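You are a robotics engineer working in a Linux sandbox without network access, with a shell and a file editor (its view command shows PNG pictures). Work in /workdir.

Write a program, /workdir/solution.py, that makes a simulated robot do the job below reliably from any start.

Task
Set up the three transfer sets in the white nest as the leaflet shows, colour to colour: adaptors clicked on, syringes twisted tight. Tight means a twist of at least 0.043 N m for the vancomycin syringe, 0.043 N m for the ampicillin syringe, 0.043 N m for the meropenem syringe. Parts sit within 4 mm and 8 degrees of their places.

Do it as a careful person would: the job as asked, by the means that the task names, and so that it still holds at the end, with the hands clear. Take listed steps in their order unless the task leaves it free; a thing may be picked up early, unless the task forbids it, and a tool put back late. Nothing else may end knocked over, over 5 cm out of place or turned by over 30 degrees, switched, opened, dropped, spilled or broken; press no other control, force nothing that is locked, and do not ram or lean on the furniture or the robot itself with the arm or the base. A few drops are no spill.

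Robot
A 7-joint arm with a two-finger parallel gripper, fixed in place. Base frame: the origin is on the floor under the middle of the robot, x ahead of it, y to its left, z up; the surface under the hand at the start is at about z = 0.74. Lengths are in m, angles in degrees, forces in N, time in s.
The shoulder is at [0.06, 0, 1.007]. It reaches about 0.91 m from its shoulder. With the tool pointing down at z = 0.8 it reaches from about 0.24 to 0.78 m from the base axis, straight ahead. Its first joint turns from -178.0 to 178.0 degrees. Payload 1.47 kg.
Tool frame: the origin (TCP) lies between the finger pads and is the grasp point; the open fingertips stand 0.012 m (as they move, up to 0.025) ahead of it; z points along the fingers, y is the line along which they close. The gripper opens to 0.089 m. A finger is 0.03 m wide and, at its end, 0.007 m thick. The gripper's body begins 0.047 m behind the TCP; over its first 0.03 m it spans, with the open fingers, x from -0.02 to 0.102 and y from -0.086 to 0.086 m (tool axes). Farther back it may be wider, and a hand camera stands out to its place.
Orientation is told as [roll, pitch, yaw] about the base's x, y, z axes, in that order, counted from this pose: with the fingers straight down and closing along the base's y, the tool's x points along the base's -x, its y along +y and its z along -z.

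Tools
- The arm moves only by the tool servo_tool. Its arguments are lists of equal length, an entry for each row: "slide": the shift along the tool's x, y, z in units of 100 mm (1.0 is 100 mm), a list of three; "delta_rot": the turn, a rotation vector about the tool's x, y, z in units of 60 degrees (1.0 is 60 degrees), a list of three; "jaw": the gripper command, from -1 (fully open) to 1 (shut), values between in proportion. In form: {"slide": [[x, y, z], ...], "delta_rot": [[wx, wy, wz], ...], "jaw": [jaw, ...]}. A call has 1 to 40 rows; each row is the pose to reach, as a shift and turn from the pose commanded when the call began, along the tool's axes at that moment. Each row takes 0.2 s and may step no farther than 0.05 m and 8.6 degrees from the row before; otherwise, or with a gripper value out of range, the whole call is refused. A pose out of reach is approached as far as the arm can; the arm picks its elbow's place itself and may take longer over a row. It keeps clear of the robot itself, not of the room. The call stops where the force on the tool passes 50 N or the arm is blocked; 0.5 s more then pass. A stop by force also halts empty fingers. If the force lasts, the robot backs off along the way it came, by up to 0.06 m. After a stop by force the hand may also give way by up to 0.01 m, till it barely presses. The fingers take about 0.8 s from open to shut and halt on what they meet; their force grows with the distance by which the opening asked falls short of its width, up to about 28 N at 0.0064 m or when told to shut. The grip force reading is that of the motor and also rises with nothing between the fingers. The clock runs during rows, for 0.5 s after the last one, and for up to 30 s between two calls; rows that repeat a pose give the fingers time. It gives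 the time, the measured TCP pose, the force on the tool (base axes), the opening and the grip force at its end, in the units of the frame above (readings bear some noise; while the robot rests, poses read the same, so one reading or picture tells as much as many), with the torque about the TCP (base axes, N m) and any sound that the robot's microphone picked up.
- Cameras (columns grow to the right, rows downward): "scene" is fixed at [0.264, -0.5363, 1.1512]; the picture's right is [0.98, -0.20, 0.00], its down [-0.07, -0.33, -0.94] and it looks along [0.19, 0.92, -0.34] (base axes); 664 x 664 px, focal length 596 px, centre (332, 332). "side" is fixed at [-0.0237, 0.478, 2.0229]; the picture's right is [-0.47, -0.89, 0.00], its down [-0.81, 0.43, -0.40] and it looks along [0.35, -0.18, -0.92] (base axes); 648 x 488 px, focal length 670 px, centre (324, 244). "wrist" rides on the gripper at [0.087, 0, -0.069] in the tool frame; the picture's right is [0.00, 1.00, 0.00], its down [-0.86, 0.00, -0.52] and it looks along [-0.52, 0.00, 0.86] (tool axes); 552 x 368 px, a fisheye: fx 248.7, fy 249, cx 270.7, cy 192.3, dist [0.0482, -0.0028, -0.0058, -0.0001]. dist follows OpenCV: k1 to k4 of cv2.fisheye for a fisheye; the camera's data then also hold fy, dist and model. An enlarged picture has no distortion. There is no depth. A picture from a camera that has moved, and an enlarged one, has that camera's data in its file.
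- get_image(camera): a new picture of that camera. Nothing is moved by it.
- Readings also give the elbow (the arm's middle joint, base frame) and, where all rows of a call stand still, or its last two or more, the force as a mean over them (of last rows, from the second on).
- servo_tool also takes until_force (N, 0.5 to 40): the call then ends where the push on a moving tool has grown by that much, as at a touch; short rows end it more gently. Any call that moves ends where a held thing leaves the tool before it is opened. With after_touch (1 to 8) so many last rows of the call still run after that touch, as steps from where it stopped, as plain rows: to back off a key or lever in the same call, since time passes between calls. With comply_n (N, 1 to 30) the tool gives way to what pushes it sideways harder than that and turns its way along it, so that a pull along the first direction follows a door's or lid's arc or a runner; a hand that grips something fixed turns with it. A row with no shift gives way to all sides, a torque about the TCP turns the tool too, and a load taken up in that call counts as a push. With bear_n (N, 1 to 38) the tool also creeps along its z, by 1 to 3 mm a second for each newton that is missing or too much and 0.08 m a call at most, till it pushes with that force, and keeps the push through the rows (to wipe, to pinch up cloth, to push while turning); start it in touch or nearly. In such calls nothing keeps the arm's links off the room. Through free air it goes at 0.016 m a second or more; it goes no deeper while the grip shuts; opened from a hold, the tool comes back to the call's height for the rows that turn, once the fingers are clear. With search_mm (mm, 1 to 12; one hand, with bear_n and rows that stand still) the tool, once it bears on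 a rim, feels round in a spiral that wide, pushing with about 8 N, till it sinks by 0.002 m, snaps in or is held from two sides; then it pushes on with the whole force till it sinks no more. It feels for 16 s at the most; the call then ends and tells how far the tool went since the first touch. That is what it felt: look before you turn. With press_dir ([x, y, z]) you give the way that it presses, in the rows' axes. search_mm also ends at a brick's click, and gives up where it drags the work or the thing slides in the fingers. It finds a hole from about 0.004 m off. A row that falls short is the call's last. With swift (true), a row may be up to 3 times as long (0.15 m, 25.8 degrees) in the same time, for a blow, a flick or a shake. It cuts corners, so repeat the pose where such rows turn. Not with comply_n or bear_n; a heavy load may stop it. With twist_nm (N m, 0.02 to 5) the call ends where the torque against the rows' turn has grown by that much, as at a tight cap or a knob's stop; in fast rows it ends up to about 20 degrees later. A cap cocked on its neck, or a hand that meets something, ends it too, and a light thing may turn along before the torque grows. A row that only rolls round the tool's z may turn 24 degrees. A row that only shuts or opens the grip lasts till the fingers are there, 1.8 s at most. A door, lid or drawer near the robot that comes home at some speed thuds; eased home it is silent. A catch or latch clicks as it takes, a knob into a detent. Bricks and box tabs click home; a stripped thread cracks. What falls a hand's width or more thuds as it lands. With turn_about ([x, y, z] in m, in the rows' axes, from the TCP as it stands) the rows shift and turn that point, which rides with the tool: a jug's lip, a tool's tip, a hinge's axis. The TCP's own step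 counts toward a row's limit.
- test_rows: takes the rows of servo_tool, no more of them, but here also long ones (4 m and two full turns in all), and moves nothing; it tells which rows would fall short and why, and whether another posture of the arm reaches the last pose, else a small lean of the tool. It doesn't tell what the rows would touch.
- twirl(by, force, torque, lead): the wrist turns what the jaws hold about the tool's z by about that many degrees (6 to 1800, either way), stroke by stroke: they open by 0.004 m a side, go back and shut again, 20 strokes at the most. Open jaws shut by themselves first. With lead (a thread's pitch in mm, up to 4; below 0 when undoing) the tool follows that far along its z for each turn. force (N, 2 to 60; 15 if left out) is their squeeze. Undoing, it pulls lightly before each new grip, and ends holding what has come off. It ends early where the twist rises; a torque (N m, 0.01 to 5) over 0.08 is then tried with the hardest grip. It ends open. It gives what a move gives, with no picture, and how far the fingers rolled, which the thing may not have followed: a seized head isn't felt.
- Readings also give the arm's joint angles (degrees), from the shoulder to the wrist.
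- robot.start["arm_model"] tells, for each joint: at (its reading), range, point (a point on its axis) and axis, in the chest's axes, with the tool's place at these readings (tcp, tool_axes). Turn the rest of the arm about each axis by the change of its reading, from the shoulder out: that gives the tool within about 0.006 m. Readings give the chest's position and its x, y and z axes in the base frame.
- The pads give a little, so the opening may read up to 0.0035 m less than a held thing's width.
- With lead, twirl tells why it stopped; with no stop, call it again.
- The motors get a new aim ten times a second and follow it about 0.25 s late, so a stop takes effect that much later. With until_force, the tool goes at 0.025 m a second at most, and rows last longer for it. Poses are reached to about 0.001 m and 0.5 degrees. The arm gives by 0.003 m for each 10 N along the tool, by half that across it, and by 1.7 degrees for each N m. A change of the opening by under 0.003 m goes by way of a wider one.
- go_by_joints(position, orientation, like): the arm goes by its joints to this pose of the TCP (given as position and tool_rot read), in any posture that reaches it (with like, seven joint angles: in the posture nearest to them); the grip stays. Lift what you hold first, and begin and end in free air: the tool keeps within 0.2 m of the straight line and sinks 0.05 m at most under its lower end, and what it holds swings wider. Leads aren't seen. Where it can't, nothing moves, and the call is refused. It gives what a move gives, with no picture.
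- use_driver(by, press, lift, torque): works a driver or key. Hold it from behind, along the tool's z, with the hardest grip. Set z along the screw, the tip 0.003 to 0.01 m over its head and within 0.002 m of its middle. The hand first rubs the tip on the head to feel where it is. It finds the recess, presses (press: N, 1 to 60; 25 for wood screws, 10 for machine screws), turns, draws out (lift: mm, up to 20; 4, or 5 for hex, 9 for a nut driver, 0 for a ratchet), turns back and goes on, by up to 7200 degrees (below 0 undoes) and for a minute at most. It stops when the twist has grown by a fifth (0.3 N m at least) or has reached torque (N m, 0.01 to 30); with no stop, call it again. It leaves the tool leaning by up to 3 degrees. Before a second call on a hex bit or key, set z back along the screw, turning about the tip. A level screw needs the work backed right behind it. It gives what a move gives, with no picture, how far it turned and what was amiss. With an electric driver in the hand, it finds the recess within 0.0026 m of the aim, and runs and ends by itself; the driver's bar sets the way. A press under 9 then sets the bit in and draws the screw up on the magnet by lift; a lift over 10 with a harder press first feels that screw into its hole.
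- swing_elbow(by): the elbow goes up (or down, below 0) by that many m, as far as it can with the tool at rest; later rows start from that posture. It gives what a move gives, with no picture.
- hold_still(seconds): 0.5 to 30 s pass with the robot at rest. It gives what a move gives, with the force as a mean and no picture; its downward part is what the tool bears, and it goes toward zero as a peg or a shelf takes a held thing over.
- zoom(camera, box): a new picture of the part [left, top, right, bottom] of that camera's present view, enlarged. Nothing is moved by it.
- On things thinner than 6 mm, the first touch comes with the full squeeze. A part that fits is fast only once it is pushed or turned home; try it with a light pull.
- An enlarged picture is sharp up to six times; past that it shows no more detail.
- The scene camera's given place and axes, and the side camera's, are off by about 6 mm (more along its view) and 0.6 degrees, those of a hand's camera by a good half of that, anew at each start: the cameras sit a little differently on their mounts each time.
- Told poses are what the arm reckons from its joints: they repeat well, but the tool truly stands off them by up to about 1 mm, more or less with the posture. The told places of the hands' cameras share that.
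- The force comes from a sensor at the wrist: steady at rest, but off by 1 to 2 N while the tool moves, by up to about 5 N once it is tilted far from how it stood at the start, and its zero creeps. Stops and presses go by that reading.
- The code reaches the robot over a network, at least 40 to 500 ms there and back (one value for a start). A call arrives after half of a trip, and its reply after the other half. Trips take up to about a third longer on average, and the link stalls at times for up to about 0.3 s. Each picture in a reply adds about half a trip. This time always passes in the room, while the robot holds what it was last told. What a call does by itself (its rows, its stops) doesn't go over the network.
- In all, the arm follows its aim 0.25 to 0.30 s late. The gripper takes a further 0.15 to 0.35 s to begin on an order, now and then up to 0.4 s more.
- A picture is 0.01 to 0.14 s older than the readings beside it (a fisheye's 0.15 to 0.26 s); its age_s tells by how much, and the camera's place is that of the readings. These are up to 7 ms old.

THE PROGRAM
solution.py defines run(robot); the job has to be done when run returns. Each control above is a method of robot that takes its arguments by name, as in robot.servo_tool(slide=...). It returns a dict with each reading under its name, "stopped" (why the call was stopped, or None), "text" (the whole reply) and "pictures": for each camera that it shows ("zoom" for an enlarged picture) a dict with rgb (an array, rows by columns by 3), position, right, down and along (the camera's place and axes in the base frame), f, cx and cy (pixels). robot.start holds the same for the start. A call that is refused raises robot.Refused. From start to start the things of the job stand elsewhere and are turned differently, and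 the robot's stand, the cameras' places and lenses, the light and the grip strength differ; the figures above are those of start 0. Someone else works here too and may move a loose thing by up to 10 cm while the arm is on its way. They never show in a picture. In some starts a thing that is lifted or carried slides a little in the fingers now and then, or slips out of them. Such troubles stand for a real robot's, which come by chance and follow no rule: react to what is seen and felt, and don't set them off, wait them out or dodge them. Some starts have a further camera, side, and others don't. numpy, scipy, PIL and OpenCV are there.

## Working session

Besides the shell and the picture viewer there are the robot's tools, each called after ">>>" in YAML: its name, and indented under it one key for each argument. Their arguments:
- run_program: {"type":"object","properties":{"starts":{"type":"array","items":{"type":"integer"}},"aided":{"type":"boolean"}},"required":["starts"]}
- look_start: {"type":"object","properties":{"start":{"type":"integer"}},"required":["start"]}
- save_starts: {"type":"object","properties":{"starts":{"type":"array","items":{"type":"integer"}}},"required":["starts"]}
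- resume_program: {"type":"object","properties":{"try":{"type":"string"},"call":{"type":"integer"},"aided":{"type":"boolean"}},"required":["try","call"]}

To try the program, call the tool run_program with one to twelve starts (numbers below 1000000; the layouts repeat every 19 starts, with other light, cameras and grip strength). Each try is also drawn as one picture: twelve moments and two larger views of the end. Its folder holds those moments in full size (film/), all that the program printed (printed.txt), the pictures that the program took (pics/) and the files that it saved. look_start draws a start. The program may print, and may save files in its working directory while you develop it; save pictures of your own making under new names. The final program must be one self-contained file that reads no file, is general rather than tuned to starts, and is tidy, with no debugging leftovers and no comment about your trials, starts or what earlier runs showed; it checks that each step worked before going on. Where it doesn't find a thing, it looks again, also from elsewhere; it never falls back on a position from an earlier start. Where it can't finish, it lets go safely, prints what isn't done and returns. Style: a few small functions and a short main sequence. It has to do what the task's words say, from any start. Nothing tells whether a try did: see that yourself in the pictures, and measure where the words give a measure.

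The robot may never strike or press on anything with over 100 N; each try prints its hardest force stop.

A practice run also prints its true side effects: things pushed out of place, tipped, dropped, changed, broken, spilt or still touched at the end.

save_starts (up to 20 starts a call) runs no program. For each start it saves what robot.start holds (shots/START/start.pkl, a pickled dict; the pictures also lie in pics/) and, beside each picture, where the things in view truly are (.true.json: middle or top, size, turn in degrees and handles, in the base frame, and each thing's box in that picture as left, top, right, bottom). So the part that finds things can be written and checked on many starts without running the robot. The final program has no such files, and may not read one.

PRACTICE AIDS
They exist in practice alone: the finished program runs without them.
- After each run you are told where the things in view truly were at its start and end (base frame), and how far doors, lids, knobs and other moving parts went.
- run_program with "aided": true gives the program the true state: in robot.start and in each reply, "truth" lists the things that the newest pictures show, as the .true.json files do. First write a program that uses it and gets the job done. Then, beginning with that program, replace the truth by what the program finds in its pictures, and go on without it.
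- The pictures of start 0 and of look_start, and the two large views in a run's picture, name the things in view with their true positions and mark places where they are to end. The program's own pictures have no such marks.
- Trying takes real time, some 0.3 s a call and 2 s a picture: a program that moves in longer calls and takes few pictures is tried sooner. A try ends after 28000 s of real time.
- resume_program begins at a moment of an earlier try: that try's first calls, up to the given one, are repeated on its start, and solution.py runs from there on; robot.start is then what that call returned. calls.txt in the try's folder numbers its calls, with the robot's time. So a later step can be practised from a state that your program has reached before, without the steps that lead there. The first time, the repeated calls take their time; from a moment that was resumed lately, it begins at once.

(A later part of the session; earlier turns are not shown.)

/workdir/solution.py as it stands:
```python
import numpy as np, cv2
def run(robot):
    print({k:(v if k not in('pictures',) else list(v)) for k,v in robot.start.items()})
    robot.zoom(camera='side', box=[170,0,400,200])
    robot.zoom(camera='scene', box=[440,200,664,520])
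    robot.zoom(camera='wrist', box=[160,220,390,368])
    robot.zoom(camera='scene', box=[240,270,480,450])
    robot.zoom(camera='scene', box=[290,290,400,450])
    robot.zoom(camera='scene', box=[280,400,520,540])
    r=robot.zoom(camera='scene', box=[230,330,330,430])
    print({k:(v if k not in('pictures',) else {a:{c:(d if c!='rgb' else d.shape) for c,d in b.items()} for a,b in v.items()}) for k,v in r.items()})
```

View /tmp/w1.png

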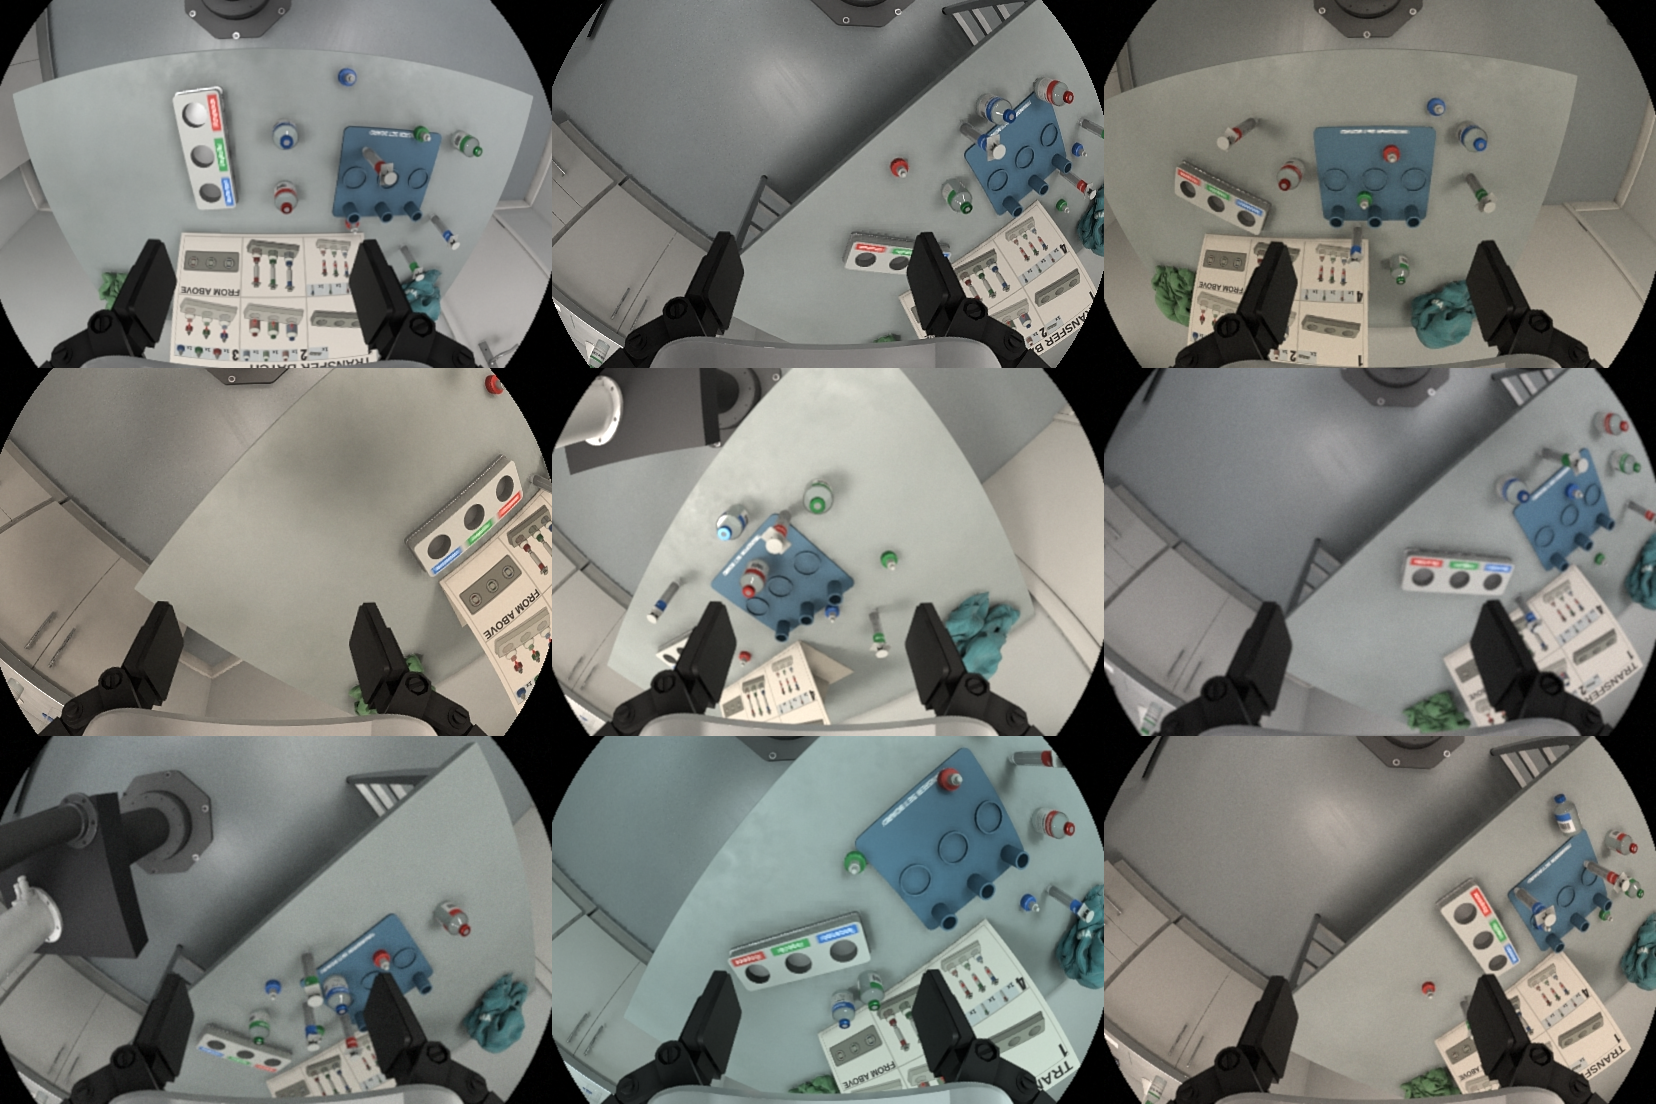

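View /tmp/w2.png

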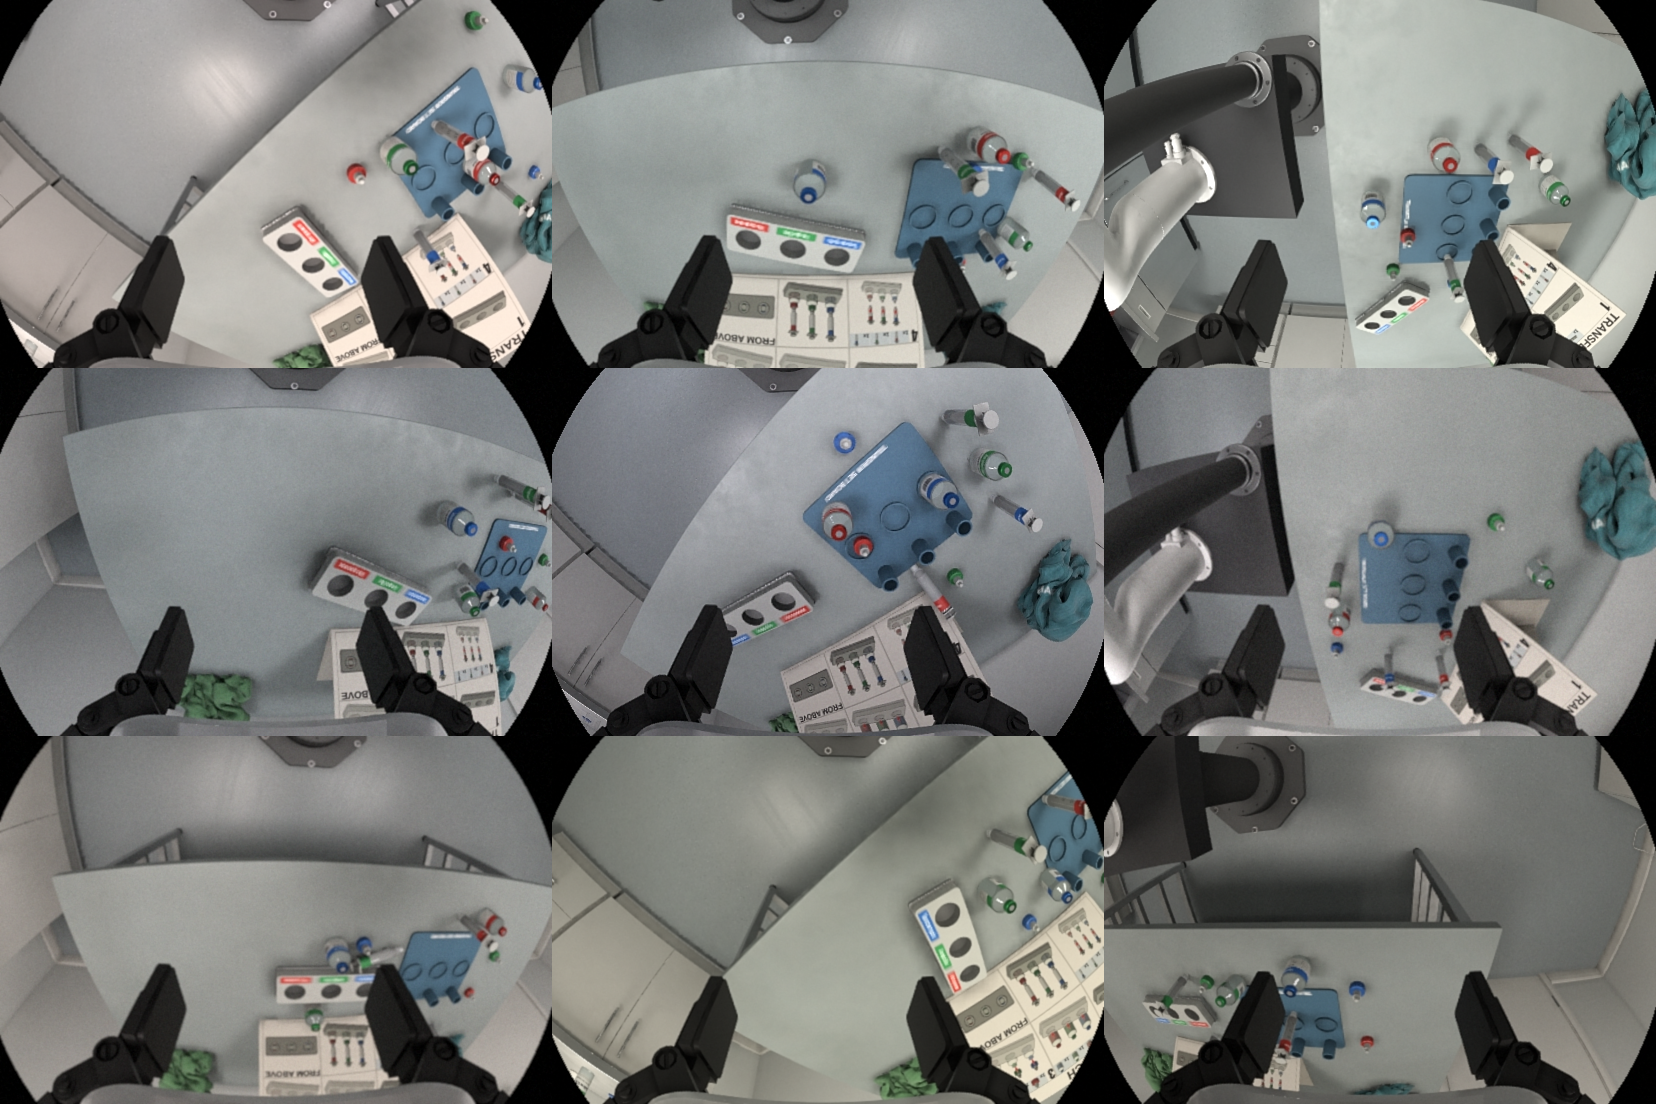

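View /tmp/s1.png

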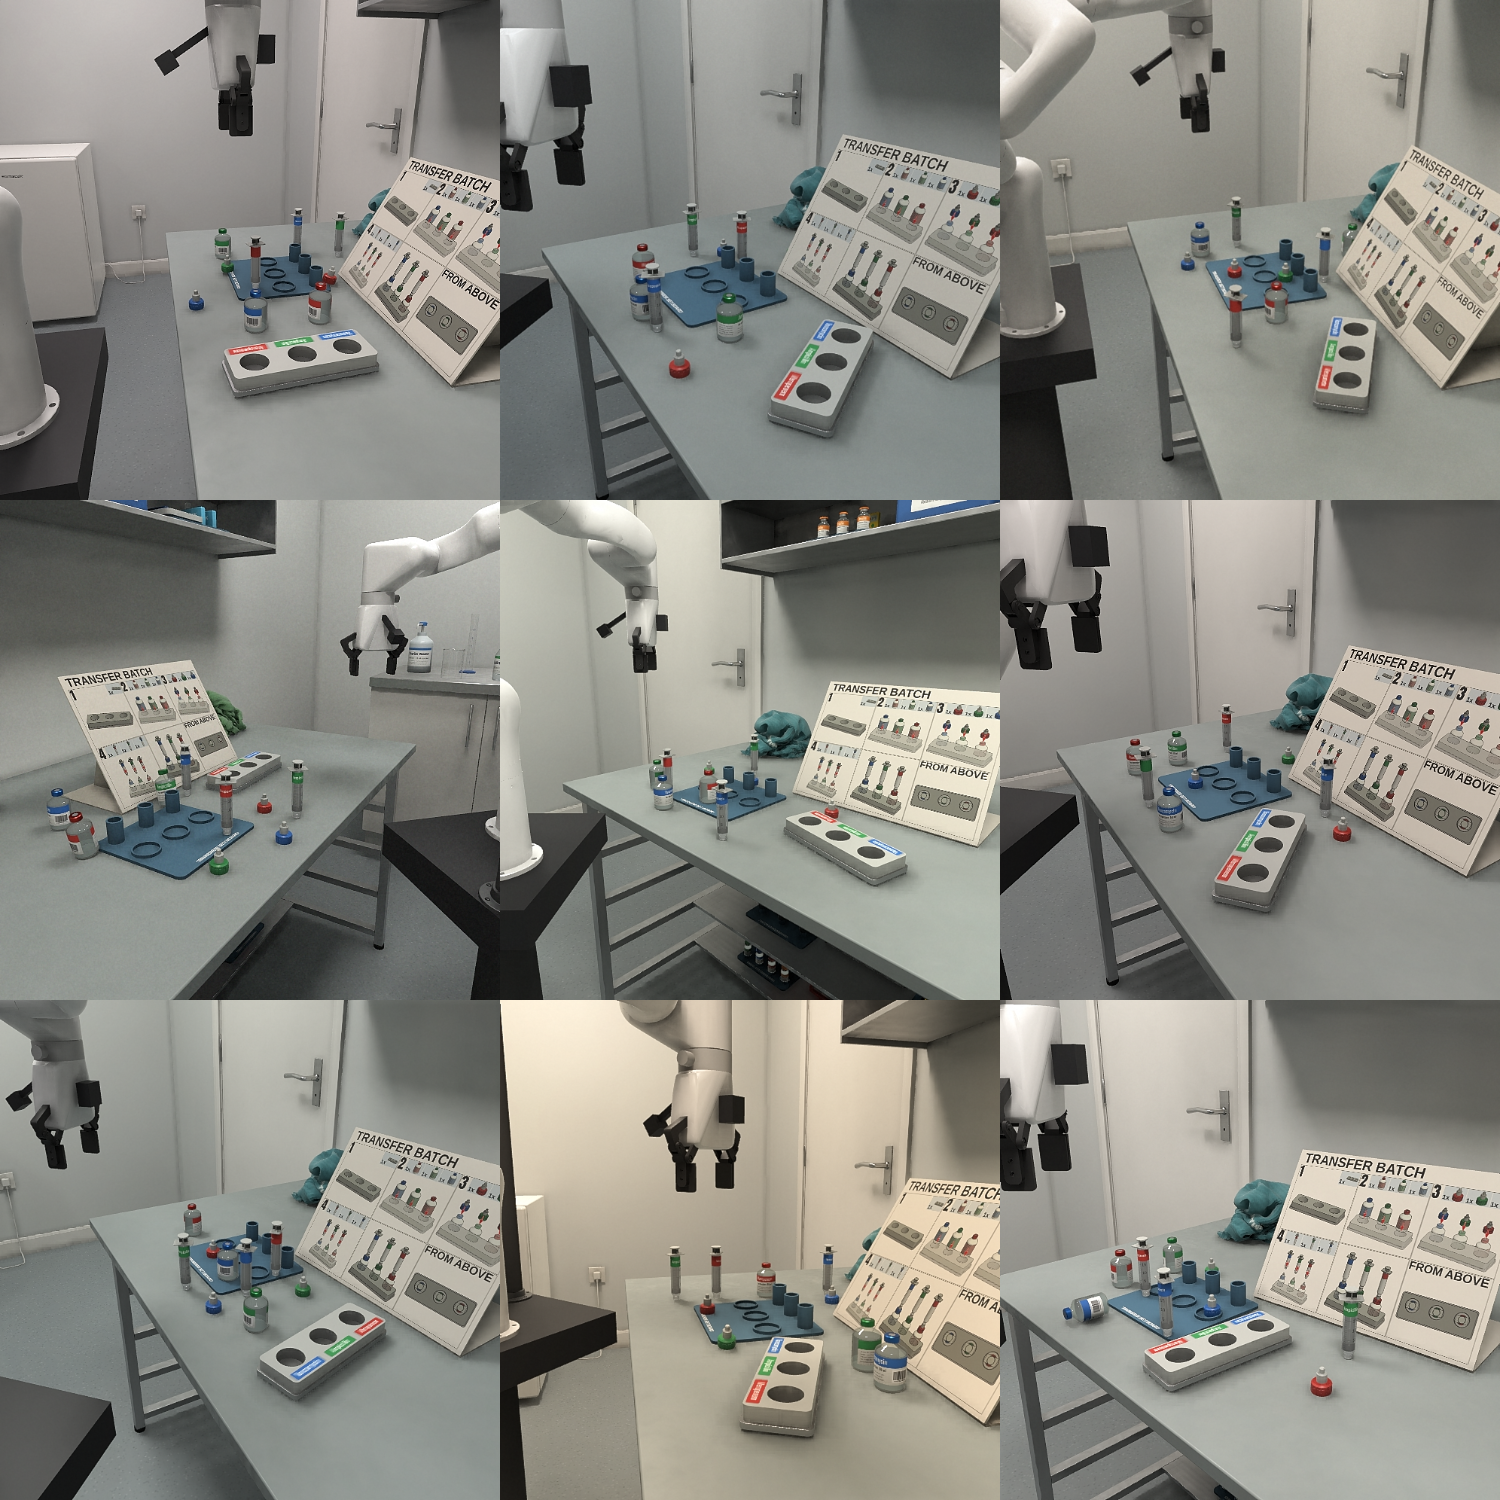

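View /tmp/s2.png

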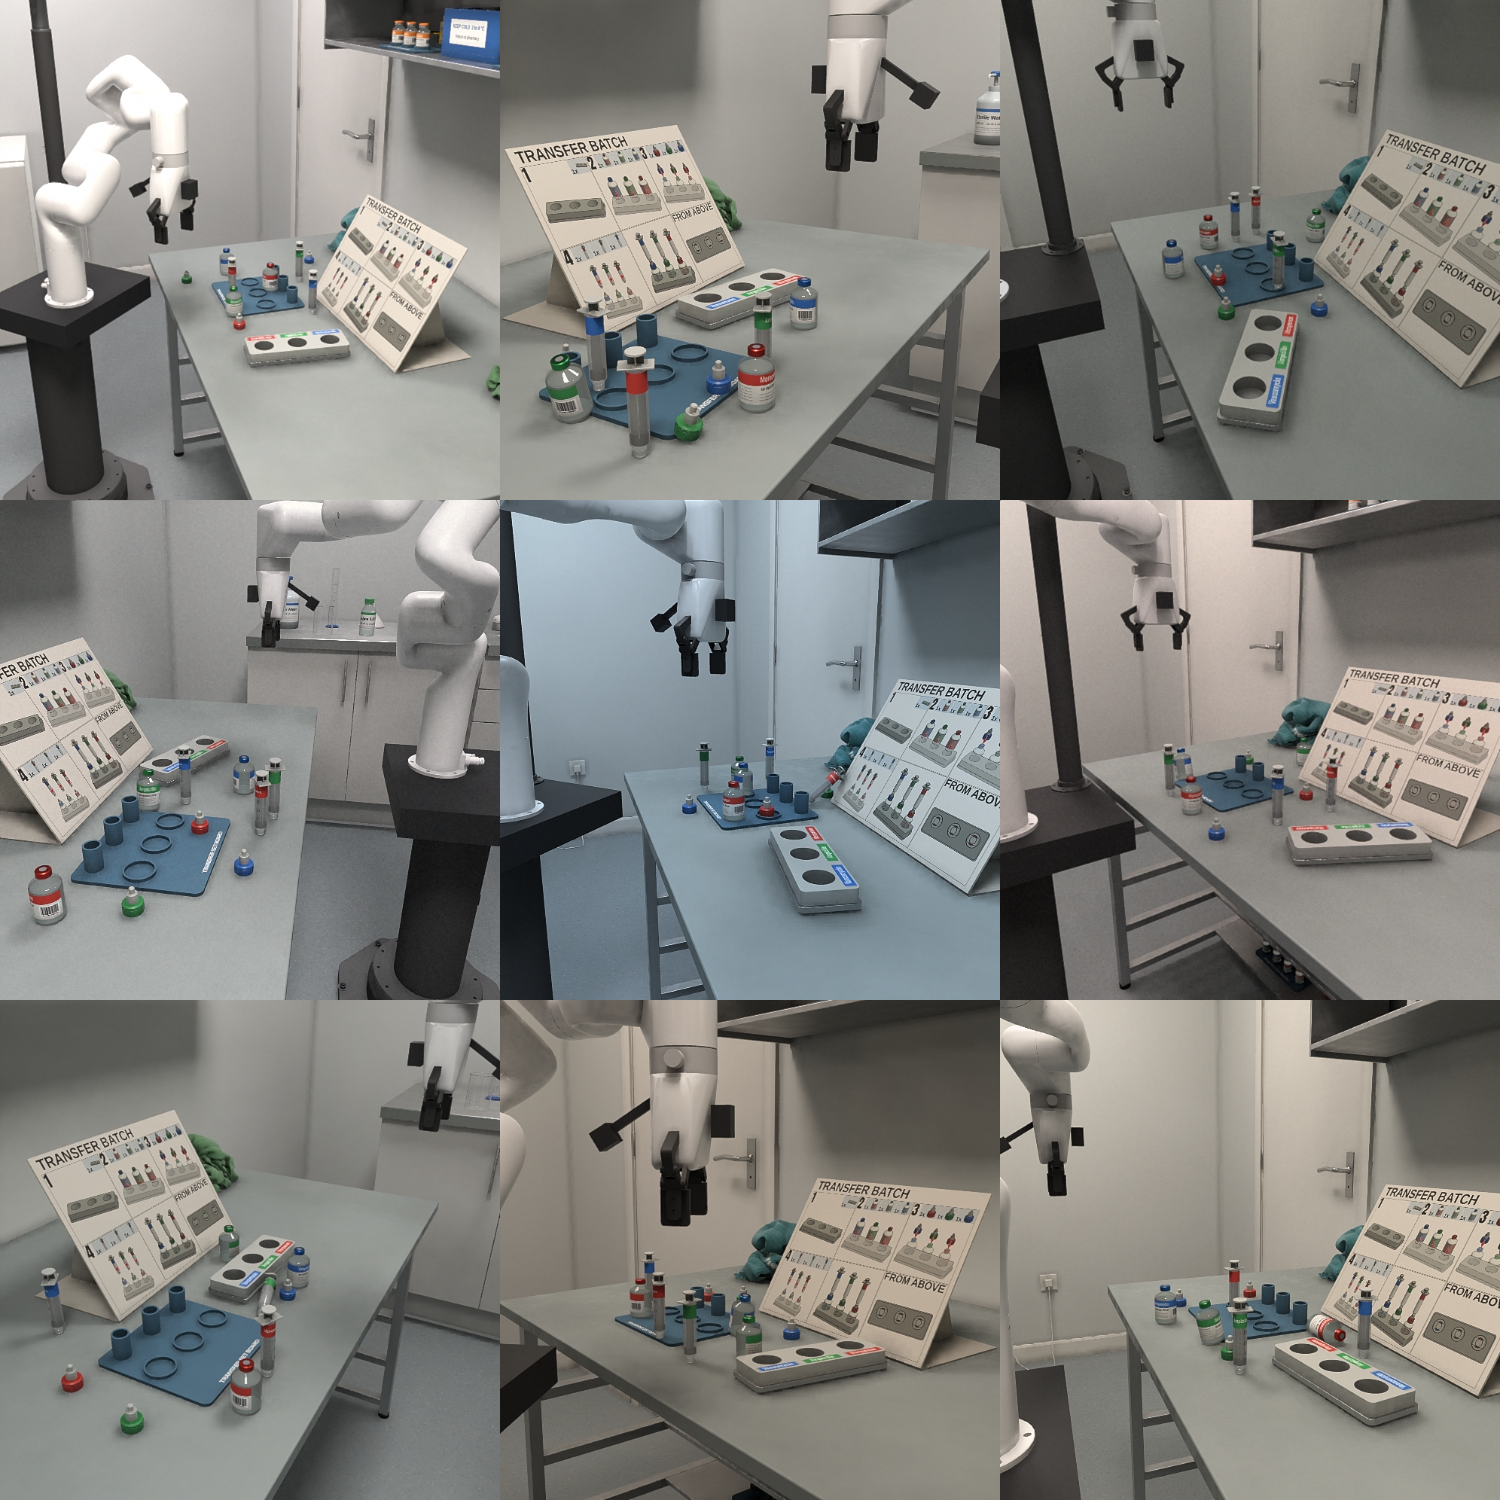

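>>> save_starts:
  starts: [19,20,21,22,23,24,25,26,27,28,29,30,31,32,33,34,35,36,37]

```text
shots/19: start.pkl, pics/000_scene.true.json, pics/000_wrist.true.json, pics/000_side.true.json
shots/20: start.pkl, pics/000_scene.true.json, pics/000_wrist.true.json, pics/000_side.true.json
shots/21: start.pkl, pics/000_scene.true.json, pics/000_wrist.true.json, pics/000_side.true.json
shots/22: start.pkl, pics/000_scene.true.json, pics/000_wrist.true.json, pics/000_side.true.json
shots/23: start.pkl, pics/000_scene.true.json, pics/000_wrist.true.json, pics/000_side.true.json
shots/24: start.pkl, pics/000_scene.true.json, pics/000_wrist.true.json, pics/000_side.true.json
shots/25: start.pkl, pics/000_scene.true.json, pics/000_wrist.true.json, pics/000_side.true.json
shots/26: start.pkl, pics/000_scene.true.json, pics/000_wrist.true.json, pics/000_side.true.json
shots/27: start.pkl, pics/000_scene.true.json, pics/000_wrist.true.json, pics/000_side.true.json
shots/28: start.pkl, pics/000_scene.true.json, pics/000_wrist.true.json, pics/000_side.true.json
shots/29: start.pkl, pics/000_scene.true.json, pics/000_wrist.true.json, pics/000_side.true.json
shots/30: start.pkl, pics/000_scene.true.json, pics/000_wrist.true.json, pics/000_side.true.json
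shots/31: start.pkl, pics/000_scene.true.json, pics/000_wrist.true.json, pics/000_side.true.json
shots/32: start.pkl, pics/000_scene.true.json, pics/000_wrist.true.json, pics/000_side.true.json
shots/33: start.pkl, pics/000_scene.true.json, pics/000_wrist.true.json, pics/000_side.true.json
shots/34: start.pkl, pics/000_scene.true.json, pics/000_wrist.true.json, pics/000_side.true.json
shots/35: start.pkl, pics/000_scene.true.json, pics/000_wrist.true.json, pics/000_side.true.json
shots/36: start.pkl, pics/000_scene.true.json, pics/000_wrist.true.json, pics/000_side.true.json
shots/37: start.pkl, pics/000_scene.true.json, pics/000_wrist.true.json, pics/000_side.true.json
```

```bash
cd /workdir; cat > /tmp/m.py <<'EOF'
import pickle, numpy as np, cv2, json, glob
def T(s):
    T={}
    for f in glob.glob(f'shots/{s}/pics/*.true.json'):
        for t in json.load(open(f))['things']: T[t['name']]=t
    return T
for s in range(19):
    a,b=T(s),T(s+19)
    d=pickle.load(open(f'shots/{s+19}/start.pkl','rb'));P=d['pictures']
    dd=max(np.abs(np.subtract(a[k]['centre'],b[k]['centre'])).max() for k in a if k in b)
    w=P['wrist']
    print(s, round(dd,3), d['position'], np.round(P['scene']['position'],2), round(P['scene']['f']), np.round(P['side']['position'],2), round(P['side']['f']), w['f'],w['fy'],w['cx'],w['cy'],w['dist'], np.round(np.array(w['position'])-d['position'],4), [ (k,b[k]['centre'],b[k]['yaw']) for k in b if 'leaf' in k])
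d=pickle.load(open(f'shots/0/start.pkl','rb'));print(d['arm_model'])
EOF
python3 /tmp/m.py; which gcc g++ clang; python3 -c "import torch" ; python3 -c "import sklearn"; python3 -c "import numba"; pip list 2>/dev/null; python3 --version
```

```text
0 0.0 [0.1892, 0.424, 1.0061] [0.01 1.   1.08] 611 [0.18 0.36 1.74] 488 248.7 249.0 270.7 192.3 [ 0.0482 -0.0028 -0.0058 -0.0001] [-0.0866  0.0007  0.0688] []
1 0.0 [0.387, 0.0949, 1.0618] [-0.15  0.5   1.15] 677 [0.6  0.06 1.75] 542 248.7 249.0 270.7 192.3 [ 0.0482 -0.0028 -0.0058 -0.0001] [-0.0857 -0.0003  0.0687] []
2 0.001 [0.4367, -0.2708, 1.0574] [-0.05  0.55  1.21] 860 [0.21 0.14 1.72] 405 248.7 249.0 270.7 192.3 [ 0.0482 -0.0028 -0.0058 -0.0001] [-0.0865 -0.0008  0.0688] [('transfer batch leaflet', [0.77, -0.2, 0.873], -90.0)]
3 0.0 [-0.0192, 0.4765, 1.0021] [-0.5   0.76  1.15] 595 [0.2  0.14 1.72] 670 248.7 249.0 270.7 192.3 [ 0.0482 -0.0028 -0.0058 -0.0001] [-0.0863 -0.0005  0.0687] []
4 0.0 [0.4571, -0.0734, 0.9979] [ 0.84 -0.91  1.28] 912 [0.68 0.23 1.75] 406 248.7 249.0 270.7 192.3 [ 0.0482 -0.0028 -0.0058 -0.0001] [-0.0859 -0.0006  0.0687] []
5 0.0 [0.2856, 0.4044, 1.0978] [-0.31  0.5   1.07] 698 [0.31 0.02 1.73] 536 248.7 249.0 270.7 192.3 [ 0.0482 -0.0028 -0.0058 -0.0001] [-0.0864 -0.0007  0.0689] []
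6 0.0 [0.4029, 0.2562, 1.0401] [ 0.41 -0.3   1.12] 684 [0.04 0.25 1.73] 670 248.7 249.0 270.7 192.3 [ 0.0482 -0.0028 -0.0058 -0.0001] [-0.0872 -0.0006  0.0687] []
7 0.0 [0.4598, -0.1873, 1.0256] [ 0.88 -0.45  1.26] 660 [0.16 0.19 1.72] 563 248.7 249.0 270.7 192.3 [ 0.0482 -0.0028 -0.0058 -0.0001] [-0.0867 -0.0005  0.069 ] []
8 0.0 [0.4203, 0.3293, 1.0333] [ 0.71 -0.69  1.17] 728 [ 0.47 -0.15  1.75] 579 248.7 249.0 270.7 192.3 [ 0.0482 -0.0028 -0.0058 -0.0001] [-0.0867 -0.0004  0.0687] []
9 0.0 [0.4246, 0.3239, 1.0418] [ 1.22 -0.86  1.19] 912 [ 0.43 -0.2   1.76] 517 248.7 249.0 270.7 192.3 [ 0.0482 -0.0028 -0.0058 -0.0001] [-0.0872  0.0003  0.0689] []
10 0.0 [0.1941, 0.482, 1.0655] [0.02 0.96 1.19] 912 [0.26 0.28 1.77] 670 248.7 249.0 270.7 192.3 [ 0.0482 -0.0028 -0.0058 -0.0001] [-0.0861  0.0002  0.0688] []
11 0.0 [0.0652, 0.3691, 1.0771] [ 1.47 -0.46  1.35] 912 [0.28 0.58 1.73] 509 248.7 249.0 270.7 192.3 [ 0.0482 -0.0028 -0.0058 -0.0001] [-0.0876  0.0005  0.0689] []
12 0.0 [0.3201, 0.3329, 1.0594] [0.24 1.15 1.07] 699 [0.5  0.18 1.81] 562 248.7 249.0 270.7 192.3 [ 0.0482 -0.0028 -0.0058 -0.0001] [-0.0869 -0.0007  0.0687] []
13 0.0 [0.4485, 0.1587, 1.0372] [ 0.94 -0.93  1.31] 909 [0.46 0.32 1.73] 505 248.7 249.0 270.7 192.3 [ 0.0482 -0.0028 -0.0058 -0.0001] [-0.0857  0.      0.0687] [('transfer batch leaflet', [0.84, 0.248, 0.873], -49.0)]
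14 0.001 [-0.1353, 0.439, 1.0896] [ 0.8  -0.24  1.09] 681 [0.1  0.21 1.78] 612 248.7 249.0 270.7 192.3 [ 0.0482 -0.0028 -0.0058 -0.0001] [-0.087  -0.001   0.0688] []
15 0.0 [0.3986, -0.2352, 1.0515] [-0.07  0.98  1.37] 912 [0.37 0.06 1.75] 624 248.7 249.0 270.7 192.3 [ 0.0482 -0.0028 -0.0058 -0.0001] [-0.0863  0.0001  0.0689] []
16 0.0 [0.2286, 0.4655, 1.0007] [ 0.63 -0.47  1.16] 771 [0.46 0.22 1.74] 540 248.7 249.0 270.7 192.3 [ 0.0482 -0.0028 -0.0058 -0.0001] [-0.0872  0.0008  0.0687] []
17 0.0 [0.4018, 0.2302, 1.0336] [0.06 0.89 1.21] 730 [0.48 0.18 1.76] 453 248.7 249.0 270.7 192.3 [ 0.0482 -0.0028 -0.0058 -0.0001] [-0.0868 -0.0007  0.0686] [('transfer batch leaflet', [0.77, 0.1, 0.873], -90.0)]
18 0.0 [0.0029, 0.4867, 1.0419] [-0.98  0.42  1.18] 912 [0.26 0.58 2.1 ] 670 248.7 249.0 270.7 192.3 [ 0.0482 -0.0028 -0.0058 -0.0001] [-0.086   0.0006  0.0692] []
{'at': [74.24, -32.77, -38.04, 117.71, -19.53, 89.31, -138.79], 'range': [[-175.0, 175.0], [-116.0, 118.0], [-175.0, 175.0], [-3.0, 181.0], [-175.0, 175.0], [-95.0, 178.0], [-175.0, 175.0]], 'point': [[0.06, 0.0, 0.0], [0.06, 0.0, 0.0], [0.0169, -0.1526, 0.2464], [0.0575, -0.1279, 0.2688], [0.3331, 0.0787, 0.3371], [0.3331, 0.0787, 0.3371], [0.3902, 0.1286, 0.24]], 'axis': [[0.0, 0.0, 1.0], [-0.9624, 0.2716, 0.0], [-0.147, -0.5208, 0.8409], [-0.6172, 0.7126, 0.3335], [0.7526, 0.6583, -0.0137], [-0.6584, 0.7527, -0.0008], [-0.0007, -0.0017, -1.0]], 'slides': [False, False, False, False, False, False, False], 'tcp': [0.3901, 0.1284, 0.0902], 'tool_axes': [[-1.0, 0.0006, 0.0007], [0.0006, 1.0, -0.0017], [-0.0007, -0.0017, -1.0]]}
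Python 3.13.15which: no gcc in (/usr/local/sbin:/usr/local/bin:/usr/sbin:/usr/bin:/sbin:/bin)
which: no g++ in (/usr/local/sbin:/usr/local/bin:/usr/sbin:/usr/bin:/sbin:/bin)
which: no clang in (/usr/local/sbin:/usr/local/bin:/usr/sbin:/usr/bin:/sbin:/bin)
Traceback (most recent call last):
  File "<string>", line 1, in <module>
    import torch
ModuleNotFoundError: No module named 'torch'
Traceback (most recent call last):
  File "<string>", line 1, in <module>
    import sklearn
ModuleNotFoundError: No module named 'sklearn'
Traceback (most recent call last):
  File "<string>", line 1, in <module>
    import numba
ModuleNotFoundError: No module named 'numba'
```

```bash
mkdir -p /workdir/dev; cd /workdir/dev; cat > base.py <<'EOF'
import numpy as np, cv2, pickle, os
from scipy.spatial.transform import Rotation as Rot
DOWN=np.diag([-1.,1.,-1.])
def tool_R(rpy): return Rot.from_euler('xyz',rpy,degrees=True).as_matrix()@DOWN
def rpy_of(R): return Rot.from_matrix(R@DOWN).as_euler('xyz',degrees=True)
def yawR(yaw,pitch=0,roll=0): return tool_R([roll,pitch,yaw])
class Arm:
    def __init__(s,robot):
        s.r=robot; s.jaw=-1.; s.shots=[]; s.take(robot.start,quiet=True); s.cp,s.cR=s.p.copy(),s.R.copy()
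    def take(s,rep,quiet=False,tag=''):
        s.last=rep
        if 'position' in rep:
            s.p=np.array(rep['position']); s.R=tool_R(rep['tool_rot']); s.q=rep['joint angles']; s.w=rep['gripper_width']
            if not quiet: print(tag,'|',rep['clock'],rep['position'],rep['tool_rot'],'F',rep['force'],'M',rep['moment'],'w',rep['gripper_width'],rep['grasp_force'],'stop:',rep['stopped'],list(rep.get('pictures',{})),[l for l in rep['text'].split('\n') if l.split(':')[0] not in ('clock','position','tool_rot','force','moment','gripper_width','grasp_force','joint angles','elbow','chest position','chest axes')])
        return rep
    def move(s,p=None,R=None,step=0.04,astep=8,hold=0,tag='move',quiet=False,**kw):
        p=s.p if p is None else np.array(p,float); R=s.R if R is None else R
        d=s.R.T@(p-s.p); w=Rot.from_matrix(s.R.T@R).as_rotvec(degrees=True)
        n=max(1,int(np.ceil(max(np.linalg.norm(d)/step,np.linalg.norm(w)/astep))))
        t=[min(1,(i+1)/n) for i in range(n+hold)]
        return s.take(s.r.servo_tool(slide=[(d*k*10).tolist() for k in t],delta_rot=[(w*k/60).tolist() for k in t],jaw=[s.jaw]*len(t),**kw),quiet,tag)
    def rows(s,sl,ro=None,tag='rows',**kw):
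        ro=[[0,0,0]]*len(sl) if ro is None else ro
        return s.take(s.r.servo_tool(slide=(np.array(sl)*10).tolist(),delta_rot=(np.array(ro)/60).tolist(),jaw=[s.jaw]*len(sl),**kw),False,tag)
    def grip(s,j,n=1):
        s.jaw=j; return s.rows([[0,0,0]]*n,tag='grip %.2f'%j)
    def snap(s,cam='wrist',box=None,tag=''):
        rep=s.r.get_image(camera=cam) if box is None else s.r.zoom(camera=cam,box=[int(b) for b in box])
        pic=list(rep['pictures'].values())[0]
        s.shots.append(dict(pic=pic,p=s.p,R=s.R,w=s.w,cam=cam,tag=tag,box=box,truth=rep.get('truth')))
        return pic
    def zoom_at(s,cam,X,size,tag=''):
        c=s.r.start['pictures'][cam]
        if cam=='wrist':
            R0=tool_R(s.r.start['tool_rot']); p0=np.array(s.r.start['position'])
            X=R0@(s.R.T@(np.array(X)-s.p))+p0
        v=np.array([c['right'],c['down'],c['along']])@(np.array(X)-c['position'])
        if cam=='wrist':
            th=np.arctan2(np.hypot(v[0],v[1]),v[2]); k=c['dist']; r=th*(1+k[0]*th**2+k[1]*th**4+k[2]*th**6+k[3]*th**8)
            u=np.array([c['cx'],c['cy']])+c['f']*r*v[:2]/np.hypot(v[0],v[1])
        else: u=np.array([c['cx'],c['cy']])+c['f']*v[:2]/v[2]
        h,w=c['rgb'].shape[:2]; a=c['f']*size/np.linalg.norm(v)/2; b=a*w/h
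        return s.snap(cam,[max(0,u[0]-b),max(0,u[1]-a),min(w,u[0]+b),min(h,u[1]+a)],tag)
    def save(s): pickle.dump(s.shots,open('shots.pkl','wb'))
def truth(rep): return {t['name']:t for t in rep.get('truth',[])}
EOF
cat > e1.py <<'EOF'
def run(robot):
    a=Arm(robot); print(os.getcwd())
    T=truth(robot.start)
    try:
        a.move([0.468,0.022,0.87],yawR(0),hold=1)
        a.snap(); a.zoom_at('wrist',[0.468,0.022,0.77],0.25,'nest')
        a.move([0.468,0.022,0.87],yawR(-90),hold=1)
        a.snap(); a.zoom_at('wrist',[0.468,0.022,0.77],0.18,'nest')
        a.move([0.40,-0.2,0.90],yawR(-100),hold=1)
        for j in (-1,-0.3,0.3,1):
            a.grip(j); a.zoom_at('scene',a.p+[0,0,0.08],0.26,'grip%.1f'%j); a.snap()
        a.grip(-1)
        a.move([0.40,-0.2,0.90],yawR(-10),hold=1)
        a.zoom_at('scene',a.p+[0,0,0.1],0.32,'grip side')
        a.zoom_at('scene',[0.429,0.159,0.776],0.11,'vial')
        a.zoom_at('scene',[0.333,0.262,0.758],0.11,'adaptor')
        a.zoom_at('scene',[0.464,0.314,0.803],0.14,'syringe')
        a.move([0.333,0.262,0.92],yawR(0),hold=1)
        a.move([0.333,0.262,0.81],yawR(0),hold=1)
        a.snap(); a.zoom_at('wrist',[0.333,0.262,0.758],0.06,'adaptor'); a.zoom_at('wrist',[0.464,0.314,0.803],0.14,'syringe');a.zoom_at('wrist',[0.429,0.159,0.776],0.1,'vial')
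        print(a.last['text'])
    finally: a.save()
EOF
cat base.py e1.py > ../solution.py
```

```text
(no output)
```

>>> run_program:
  starts: [0]
  aided: true

```text
start 0: the program ran to its end; ended at 25 s after 31 calls; force stops 0; side effects: none; picture: runs/004_start0/film.png
truly, at the start (base frame, m): vial nest middle [0.468, 0.022, 0.755], turned -176.0 degrees; open vancomycin vial middle [0.429, 0.159, 0.776], turned -133.0 degrees; open ampicillin vial middle [0.428, 0.531, 0.776], turned -113.0 degrees; open meropenem vial middle [0.551, 0.163, 0.776], turned -167.0 degrees; blue vial adaptor middle [0.333, 0.262, 0.758], turned -158.0 degrees; vancomycin syringe middle [0.625, 0.53, 0.797], turned 11.0 degrees; green vial adaptor middle [0.422, 0.423, 0.764], turned 21.0 degrees; ampicillin syringe middle [0.717, 0.473, 0.797], turned -167.0 degrees; red vial adaptor middle [0.634, 0.315, 0.761], turned 115.0 degrees; meropenem syringe middle [0.464, 0.314, 0.803], turned -169.0 degrees
truly, at the end (base frame, m): vial nest middle [0.468, 0.022, 0.755], turned -176.0 degrees; open vancomycin vial middle [0.429, 0.159, 0.776], turned -133.0 degrees; open ampicillin vial middle [0.428, 0.531, 0.776], turned -113.0 degrees; open meropenem vial middle [0.551, 0.163, 0.776], turned -167.0 degrees; blue vial adaptor middle [0.366, 0.341, 0.758], turned -158.0 degrees; vancomycin syringe middle [0.625, 0.53, 0.797], turned 11.0 degrees; green vial adaptor middle [0.422, 0.423, 0.764], turned 21.0 degrees; ampicillin syringe middle [0.717, 0.473, 0.797], turned -167.0 degrees; red vial adaptor middle [0.634, 0.315, 0.761], turned 115.0 degrees; meropenem syringe middle [0.464, 0.314, 0.803], turned -169.0 degrees; transfer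 set board middle [0.52, 0.375, 0.763], turned -90.0 degrees; transfer batch leaflet middle [0.762, 0.141, 0.873], turned -90.0 degrees
, -40.0]"]
move | 5.7 [0.4681, 0.0222, 0.8704] [0.0, 0.1, -90.0] F [0.1, -0.4, -0.2] M [0.06, 0.01, -0.01] w 0.0887 0.0 stop: None [] ["joints allow a turn about the tool's z of: [260.0, -130.0]"]
move | 8.0 [0.3995, -0.2003, 0.8997] [0.2, -0.1, -100.2] F [0.0, -0.2, 0.0] M [0.02, 0.01, 0.0] w 0.0887 0.0 stop: None [] ["joints allow a turn about the tool's z of: [280.0, -110.0]"]
grip -1.00 | 8.8 [0.3997, -0.1998, 0.8996] [0.2, -0.2, -100.1] F [-0.1, -0.2, 0.0] M [0.02, 0.0, 0.01] w 0.0887 0.0 stop: None [] ['mean force: [0.01, -0.18, 0.03]', "joints allow a turn about the tool's z of: [280.0, -110.0]"]
grip -0.30 | 10.4 [0.3997, -0.1998, 0.8996] [0.2, -0.2, -100.1] F [-0.2, -0.1, 0.0] M [0.0, -0.01, 0.0] w 0.058 0.1 stop: None [] ['mean force: [-0.01, -0.28, 0.05]', "joints allow a turn about the tool's z of: [280.0, -110.0]"]
grip 0.30 | 11.9 [0.3997, -0.1998, 0.8996] [0.2, -0.2, -100.1] F [-0.1, -0.4, 0.1] M [0.06, -0.01, 0.01] w 0.0307 0.1 stop: None [] ['mean force: [-0.02, -0.26, 0.12]', "joints allow a turn about the tool's z of: [280.0, -110.0]"]
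grip 1.00 | 13.6 [0.3997, -0.1998, 0.8996] [0.2, -0.2, -100.1] F [0.0, -0.3, 0.3] M [0.04, 0.01, 0.0] w 0.0 22.8 stop: None [] ['mean force: [-0.08, -0.15, 0.23]', "joints allow a turn about the tool's z of: [280.0, -110.0]"]
grip -1.00 | 15.7 [0.3997, -0.1998, 0.8996] [0.2, -0.2, -100.1] F [-0.1, -0.1, 0.5] M [0.01, -0.01, 0.01] w 0.0887 0.0 stop: None [] ['mean force: [-0.06, -0.12, 0.3]', "joints allow a turn about the tool's z of: [280.0, -110.0]"]
move | 18.9 [0.4004, -0.2001, 0.8995] [0.3, 0.2, -10.0] F [-0.4, -0.1, -0.4] M [0.02, -0.06, 0.0] w 0.0887 0.1 stop: None [] ["joints allow a turn about the tool's z of: [360.0, -20.0]"]
move | 22.7 [0.332, 0.2625, 0.9196] [0.0, -0.3, 0.2] F [0.1, 0.2, -0.2] M [-0.02, 0.01, 0.0] w 0.0887 0.1 stop: None [] ["joints allow a turn about the tool's z of: [310.0, -90.0]"]
move | 24.1 [0.3336, 0.2614, 0.8104] [-0.2, 0.3, 0.1] F [-0.3, 0.2, 0.0] M [-0.02, -0.04, 0.0] w 0.0887 0.0 stop: None [] ["joints allow a turn about the tool's z of: [310.0, -40.0]"]
clock: 24.1
position: [0.3336, 0.2614, 0.8104]
tool_rot: [-0.2, 0.3, 0.1]
force: [-0.3, 0.2, 0.0]
moment: [-0.02, -0.04, 0.0]
gripper_width: 0.0887
grasp_force: 0.0
joint angles: [92.6, -0.7, -49.0, 146.9, -0.8, 33.9, -135.8]
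elbow: [0.098, 0.0332, 1.2999]
joints allow a turn about the tool's z of: [310.0, -40.0]
chest position: [0.0001, 0.0001, 1.007]
chest axes: [[1.0, 0.0, 0.0], [0.0, 1.0, 0.0], [0.0, 0.0, 1.0]]
```

```bash
cd /workdir; cat > dev/mont.py <<'EOF'
import sys,pickle,cv2,numpy as np
def mont(ims,cols,h=None,out='/tmp/m.png'):
    h=h or max(i.shape[0] for i in ims)
    ims=[cv2.resize(i,(int(i.shape[1]*h/i.shape[0]),h),interpolation=cv2.INTER_AREA) for i in ims]
    rows=[np.hstack(ims[i:i+cols]) for i in range(0,len(ims),cols)]
    W=max(r.shape[1] for r in rows)
    cv2.imwrite(out,np.vstack([np.pad(r,((0,0),(0,W-r.shape[1]),(0,0))) for r in rows])[...,::-1])
if __name__=='__main__':
    S=pickle.load(open(sys.argv[1]+'/shots.pkl','rb'))
    if len(sys.argv)==2:
        for i,s in enumerate(S): print(i,s['cam'],s['tag'],s['pic']['rgb'].shape,s['pic']['f'],s['p'],s['w'])
    else: mont([S[int(i)]['pic']['rgb'] for i in sys.argv[2].split(',')],int(sys.argv[3]),int(sys.argv[4]) if len(sys.argv)>4 else None)
EOF
python3 dev/mont.py runs/004_start0; python3 dev/mont.py runs/004_start0 4,6,8,10,12 3 520; cp /tmp/m.png /tmp/m1.png;  python3 dev/mont.py runs/004_start0 0,1,3,7,9,11,16,18,19 3; head -c 900 runs/004_start0/printed.txt
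```

```text
0 wrist  (368, 552, 3) 248.7 [0.4672 0.0214 0.8699] 0.0887
1 wrist nest (552, 552, 3) 128.7 [0.4672 0.0214 0.8699] 0.0887
2 wrist  (368, 552, 3) 248.7 [0.4681 0.0222 0.8704] 0.0887
3 wrist nest (552, 552, 3) 295.7 [0.4681 0.0222 0.8704] 0.0887
4 scene grip-1.0 (664, 664, 3) 1025.2 [ 0.3997 -0.1998  0.8996] 0.0887
5 wrist  (368, 552, 3) 248.7 [ 0.3997 -0.1998  0.8996] 0.0887
6 scene grip-0.3 (664, 664, 3) 1025.2 [ 0.3997 -0.1998  0.8996] 0.058
7 wrist  (368, 552, 3) 248.7 [ 0.3997 -0.1998  0.8996] 0.058
8 scene grip0.3 (664, 664, 3) 1025.2 [ 0.3997 -0.1998  0.8996] 0.0307
9 wrist  (368, 552, 3) 248.7 [ 0.3997 -0.1998  0.8996] 0.0307
10 scene grip1.0 (664, 664, 3) 1025.2 [ 0.3997 -0.1998  0.8996] 0.0
11 wrist  (368, 552, 3) 248.7 [ 0.3997 -0.1998  0.8996] 0.0
12 scene grip side (664, 664, 3) 815.9 [ 0.4004 -0.2001  0.8995] 0.0887
13 scene vial (664, 664, 3) 4825.7 [ 0.4004 -0.2001  0.8995] 0.0887
14 scene adaptor (664, 664, 3) 5347.4 [ 0.4004 -0.2001  0.8995] 0.0887
15 scene syringe (664, 664, 3) 4446.2 [ 0.4004 -0.2001  0.8995] 0.0887
16 wrist  (368, 552, 3) 248.7 [0.3336 0.2614 0.8104] 0.0887
17 wrist adaptor (552, 552, 3) 870.9 [0.3336 0.2614 0.8104] 0.0887
18 wrist syringe (552, 552, 3) 449.5 [0.3336 0.2614 0.8104] 0.0887
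19 wrist vial (552, 552, 3) 512.4 [0.3336 0.2614 0.8104] 0.0887
/workdir/runs/004_start0
move | 2.2 [0.4672, 0.0214, 0.8699] [-0.1, 0.1, 0.0] F [-0.2, 0.0, -0.2] M [0.01, -0.03, 0.0] w 0.0887 0.1 stop: None [] ["joints allow a turn about the tool's z of: [350.0, -40.0]"]
move | 5.7 [0.4681, 0.0222, 0.8704] [0.0, 0.1, -90.0] F [0.1, -0.4, -0.2] M [0.06, 0.01, -0.01] w 0.0887 0.0 stop: None [] ["joints allow a turn about the tool's z of: [260.0, -130.0]"]
move | 8.0 [0.3995, -0.2003, 0.8997] [0.2, -0.1, -100.2] F [0.0, -0.2, 0.0] M [0.02, 0.01, 0.0] w 0.0887 0.0 stop: None [] ["joints allow a turn about the tool's z of: [280.0, -110.0]"]
grip -1.00 | 8.8 [0.3997, -0.1998, 0.8996] [0.2, -0.2, -100.1] F [-0.1, -0.2, 0.0] M [0.02, 0.0, 0.01] w 0.0887 0.0 stop: None [] ['mean force: [0.01, -0.18, 0.03]', "joints allow a turn about the tool's z of: [280.0, -110.0]"]
grip -0.30 | 10.4 [0.3997, -0.1998, 0.8996] [0.2, -0.2, -100.1] F [-0.2, -0.1, 0.0] M [0.0, 
```

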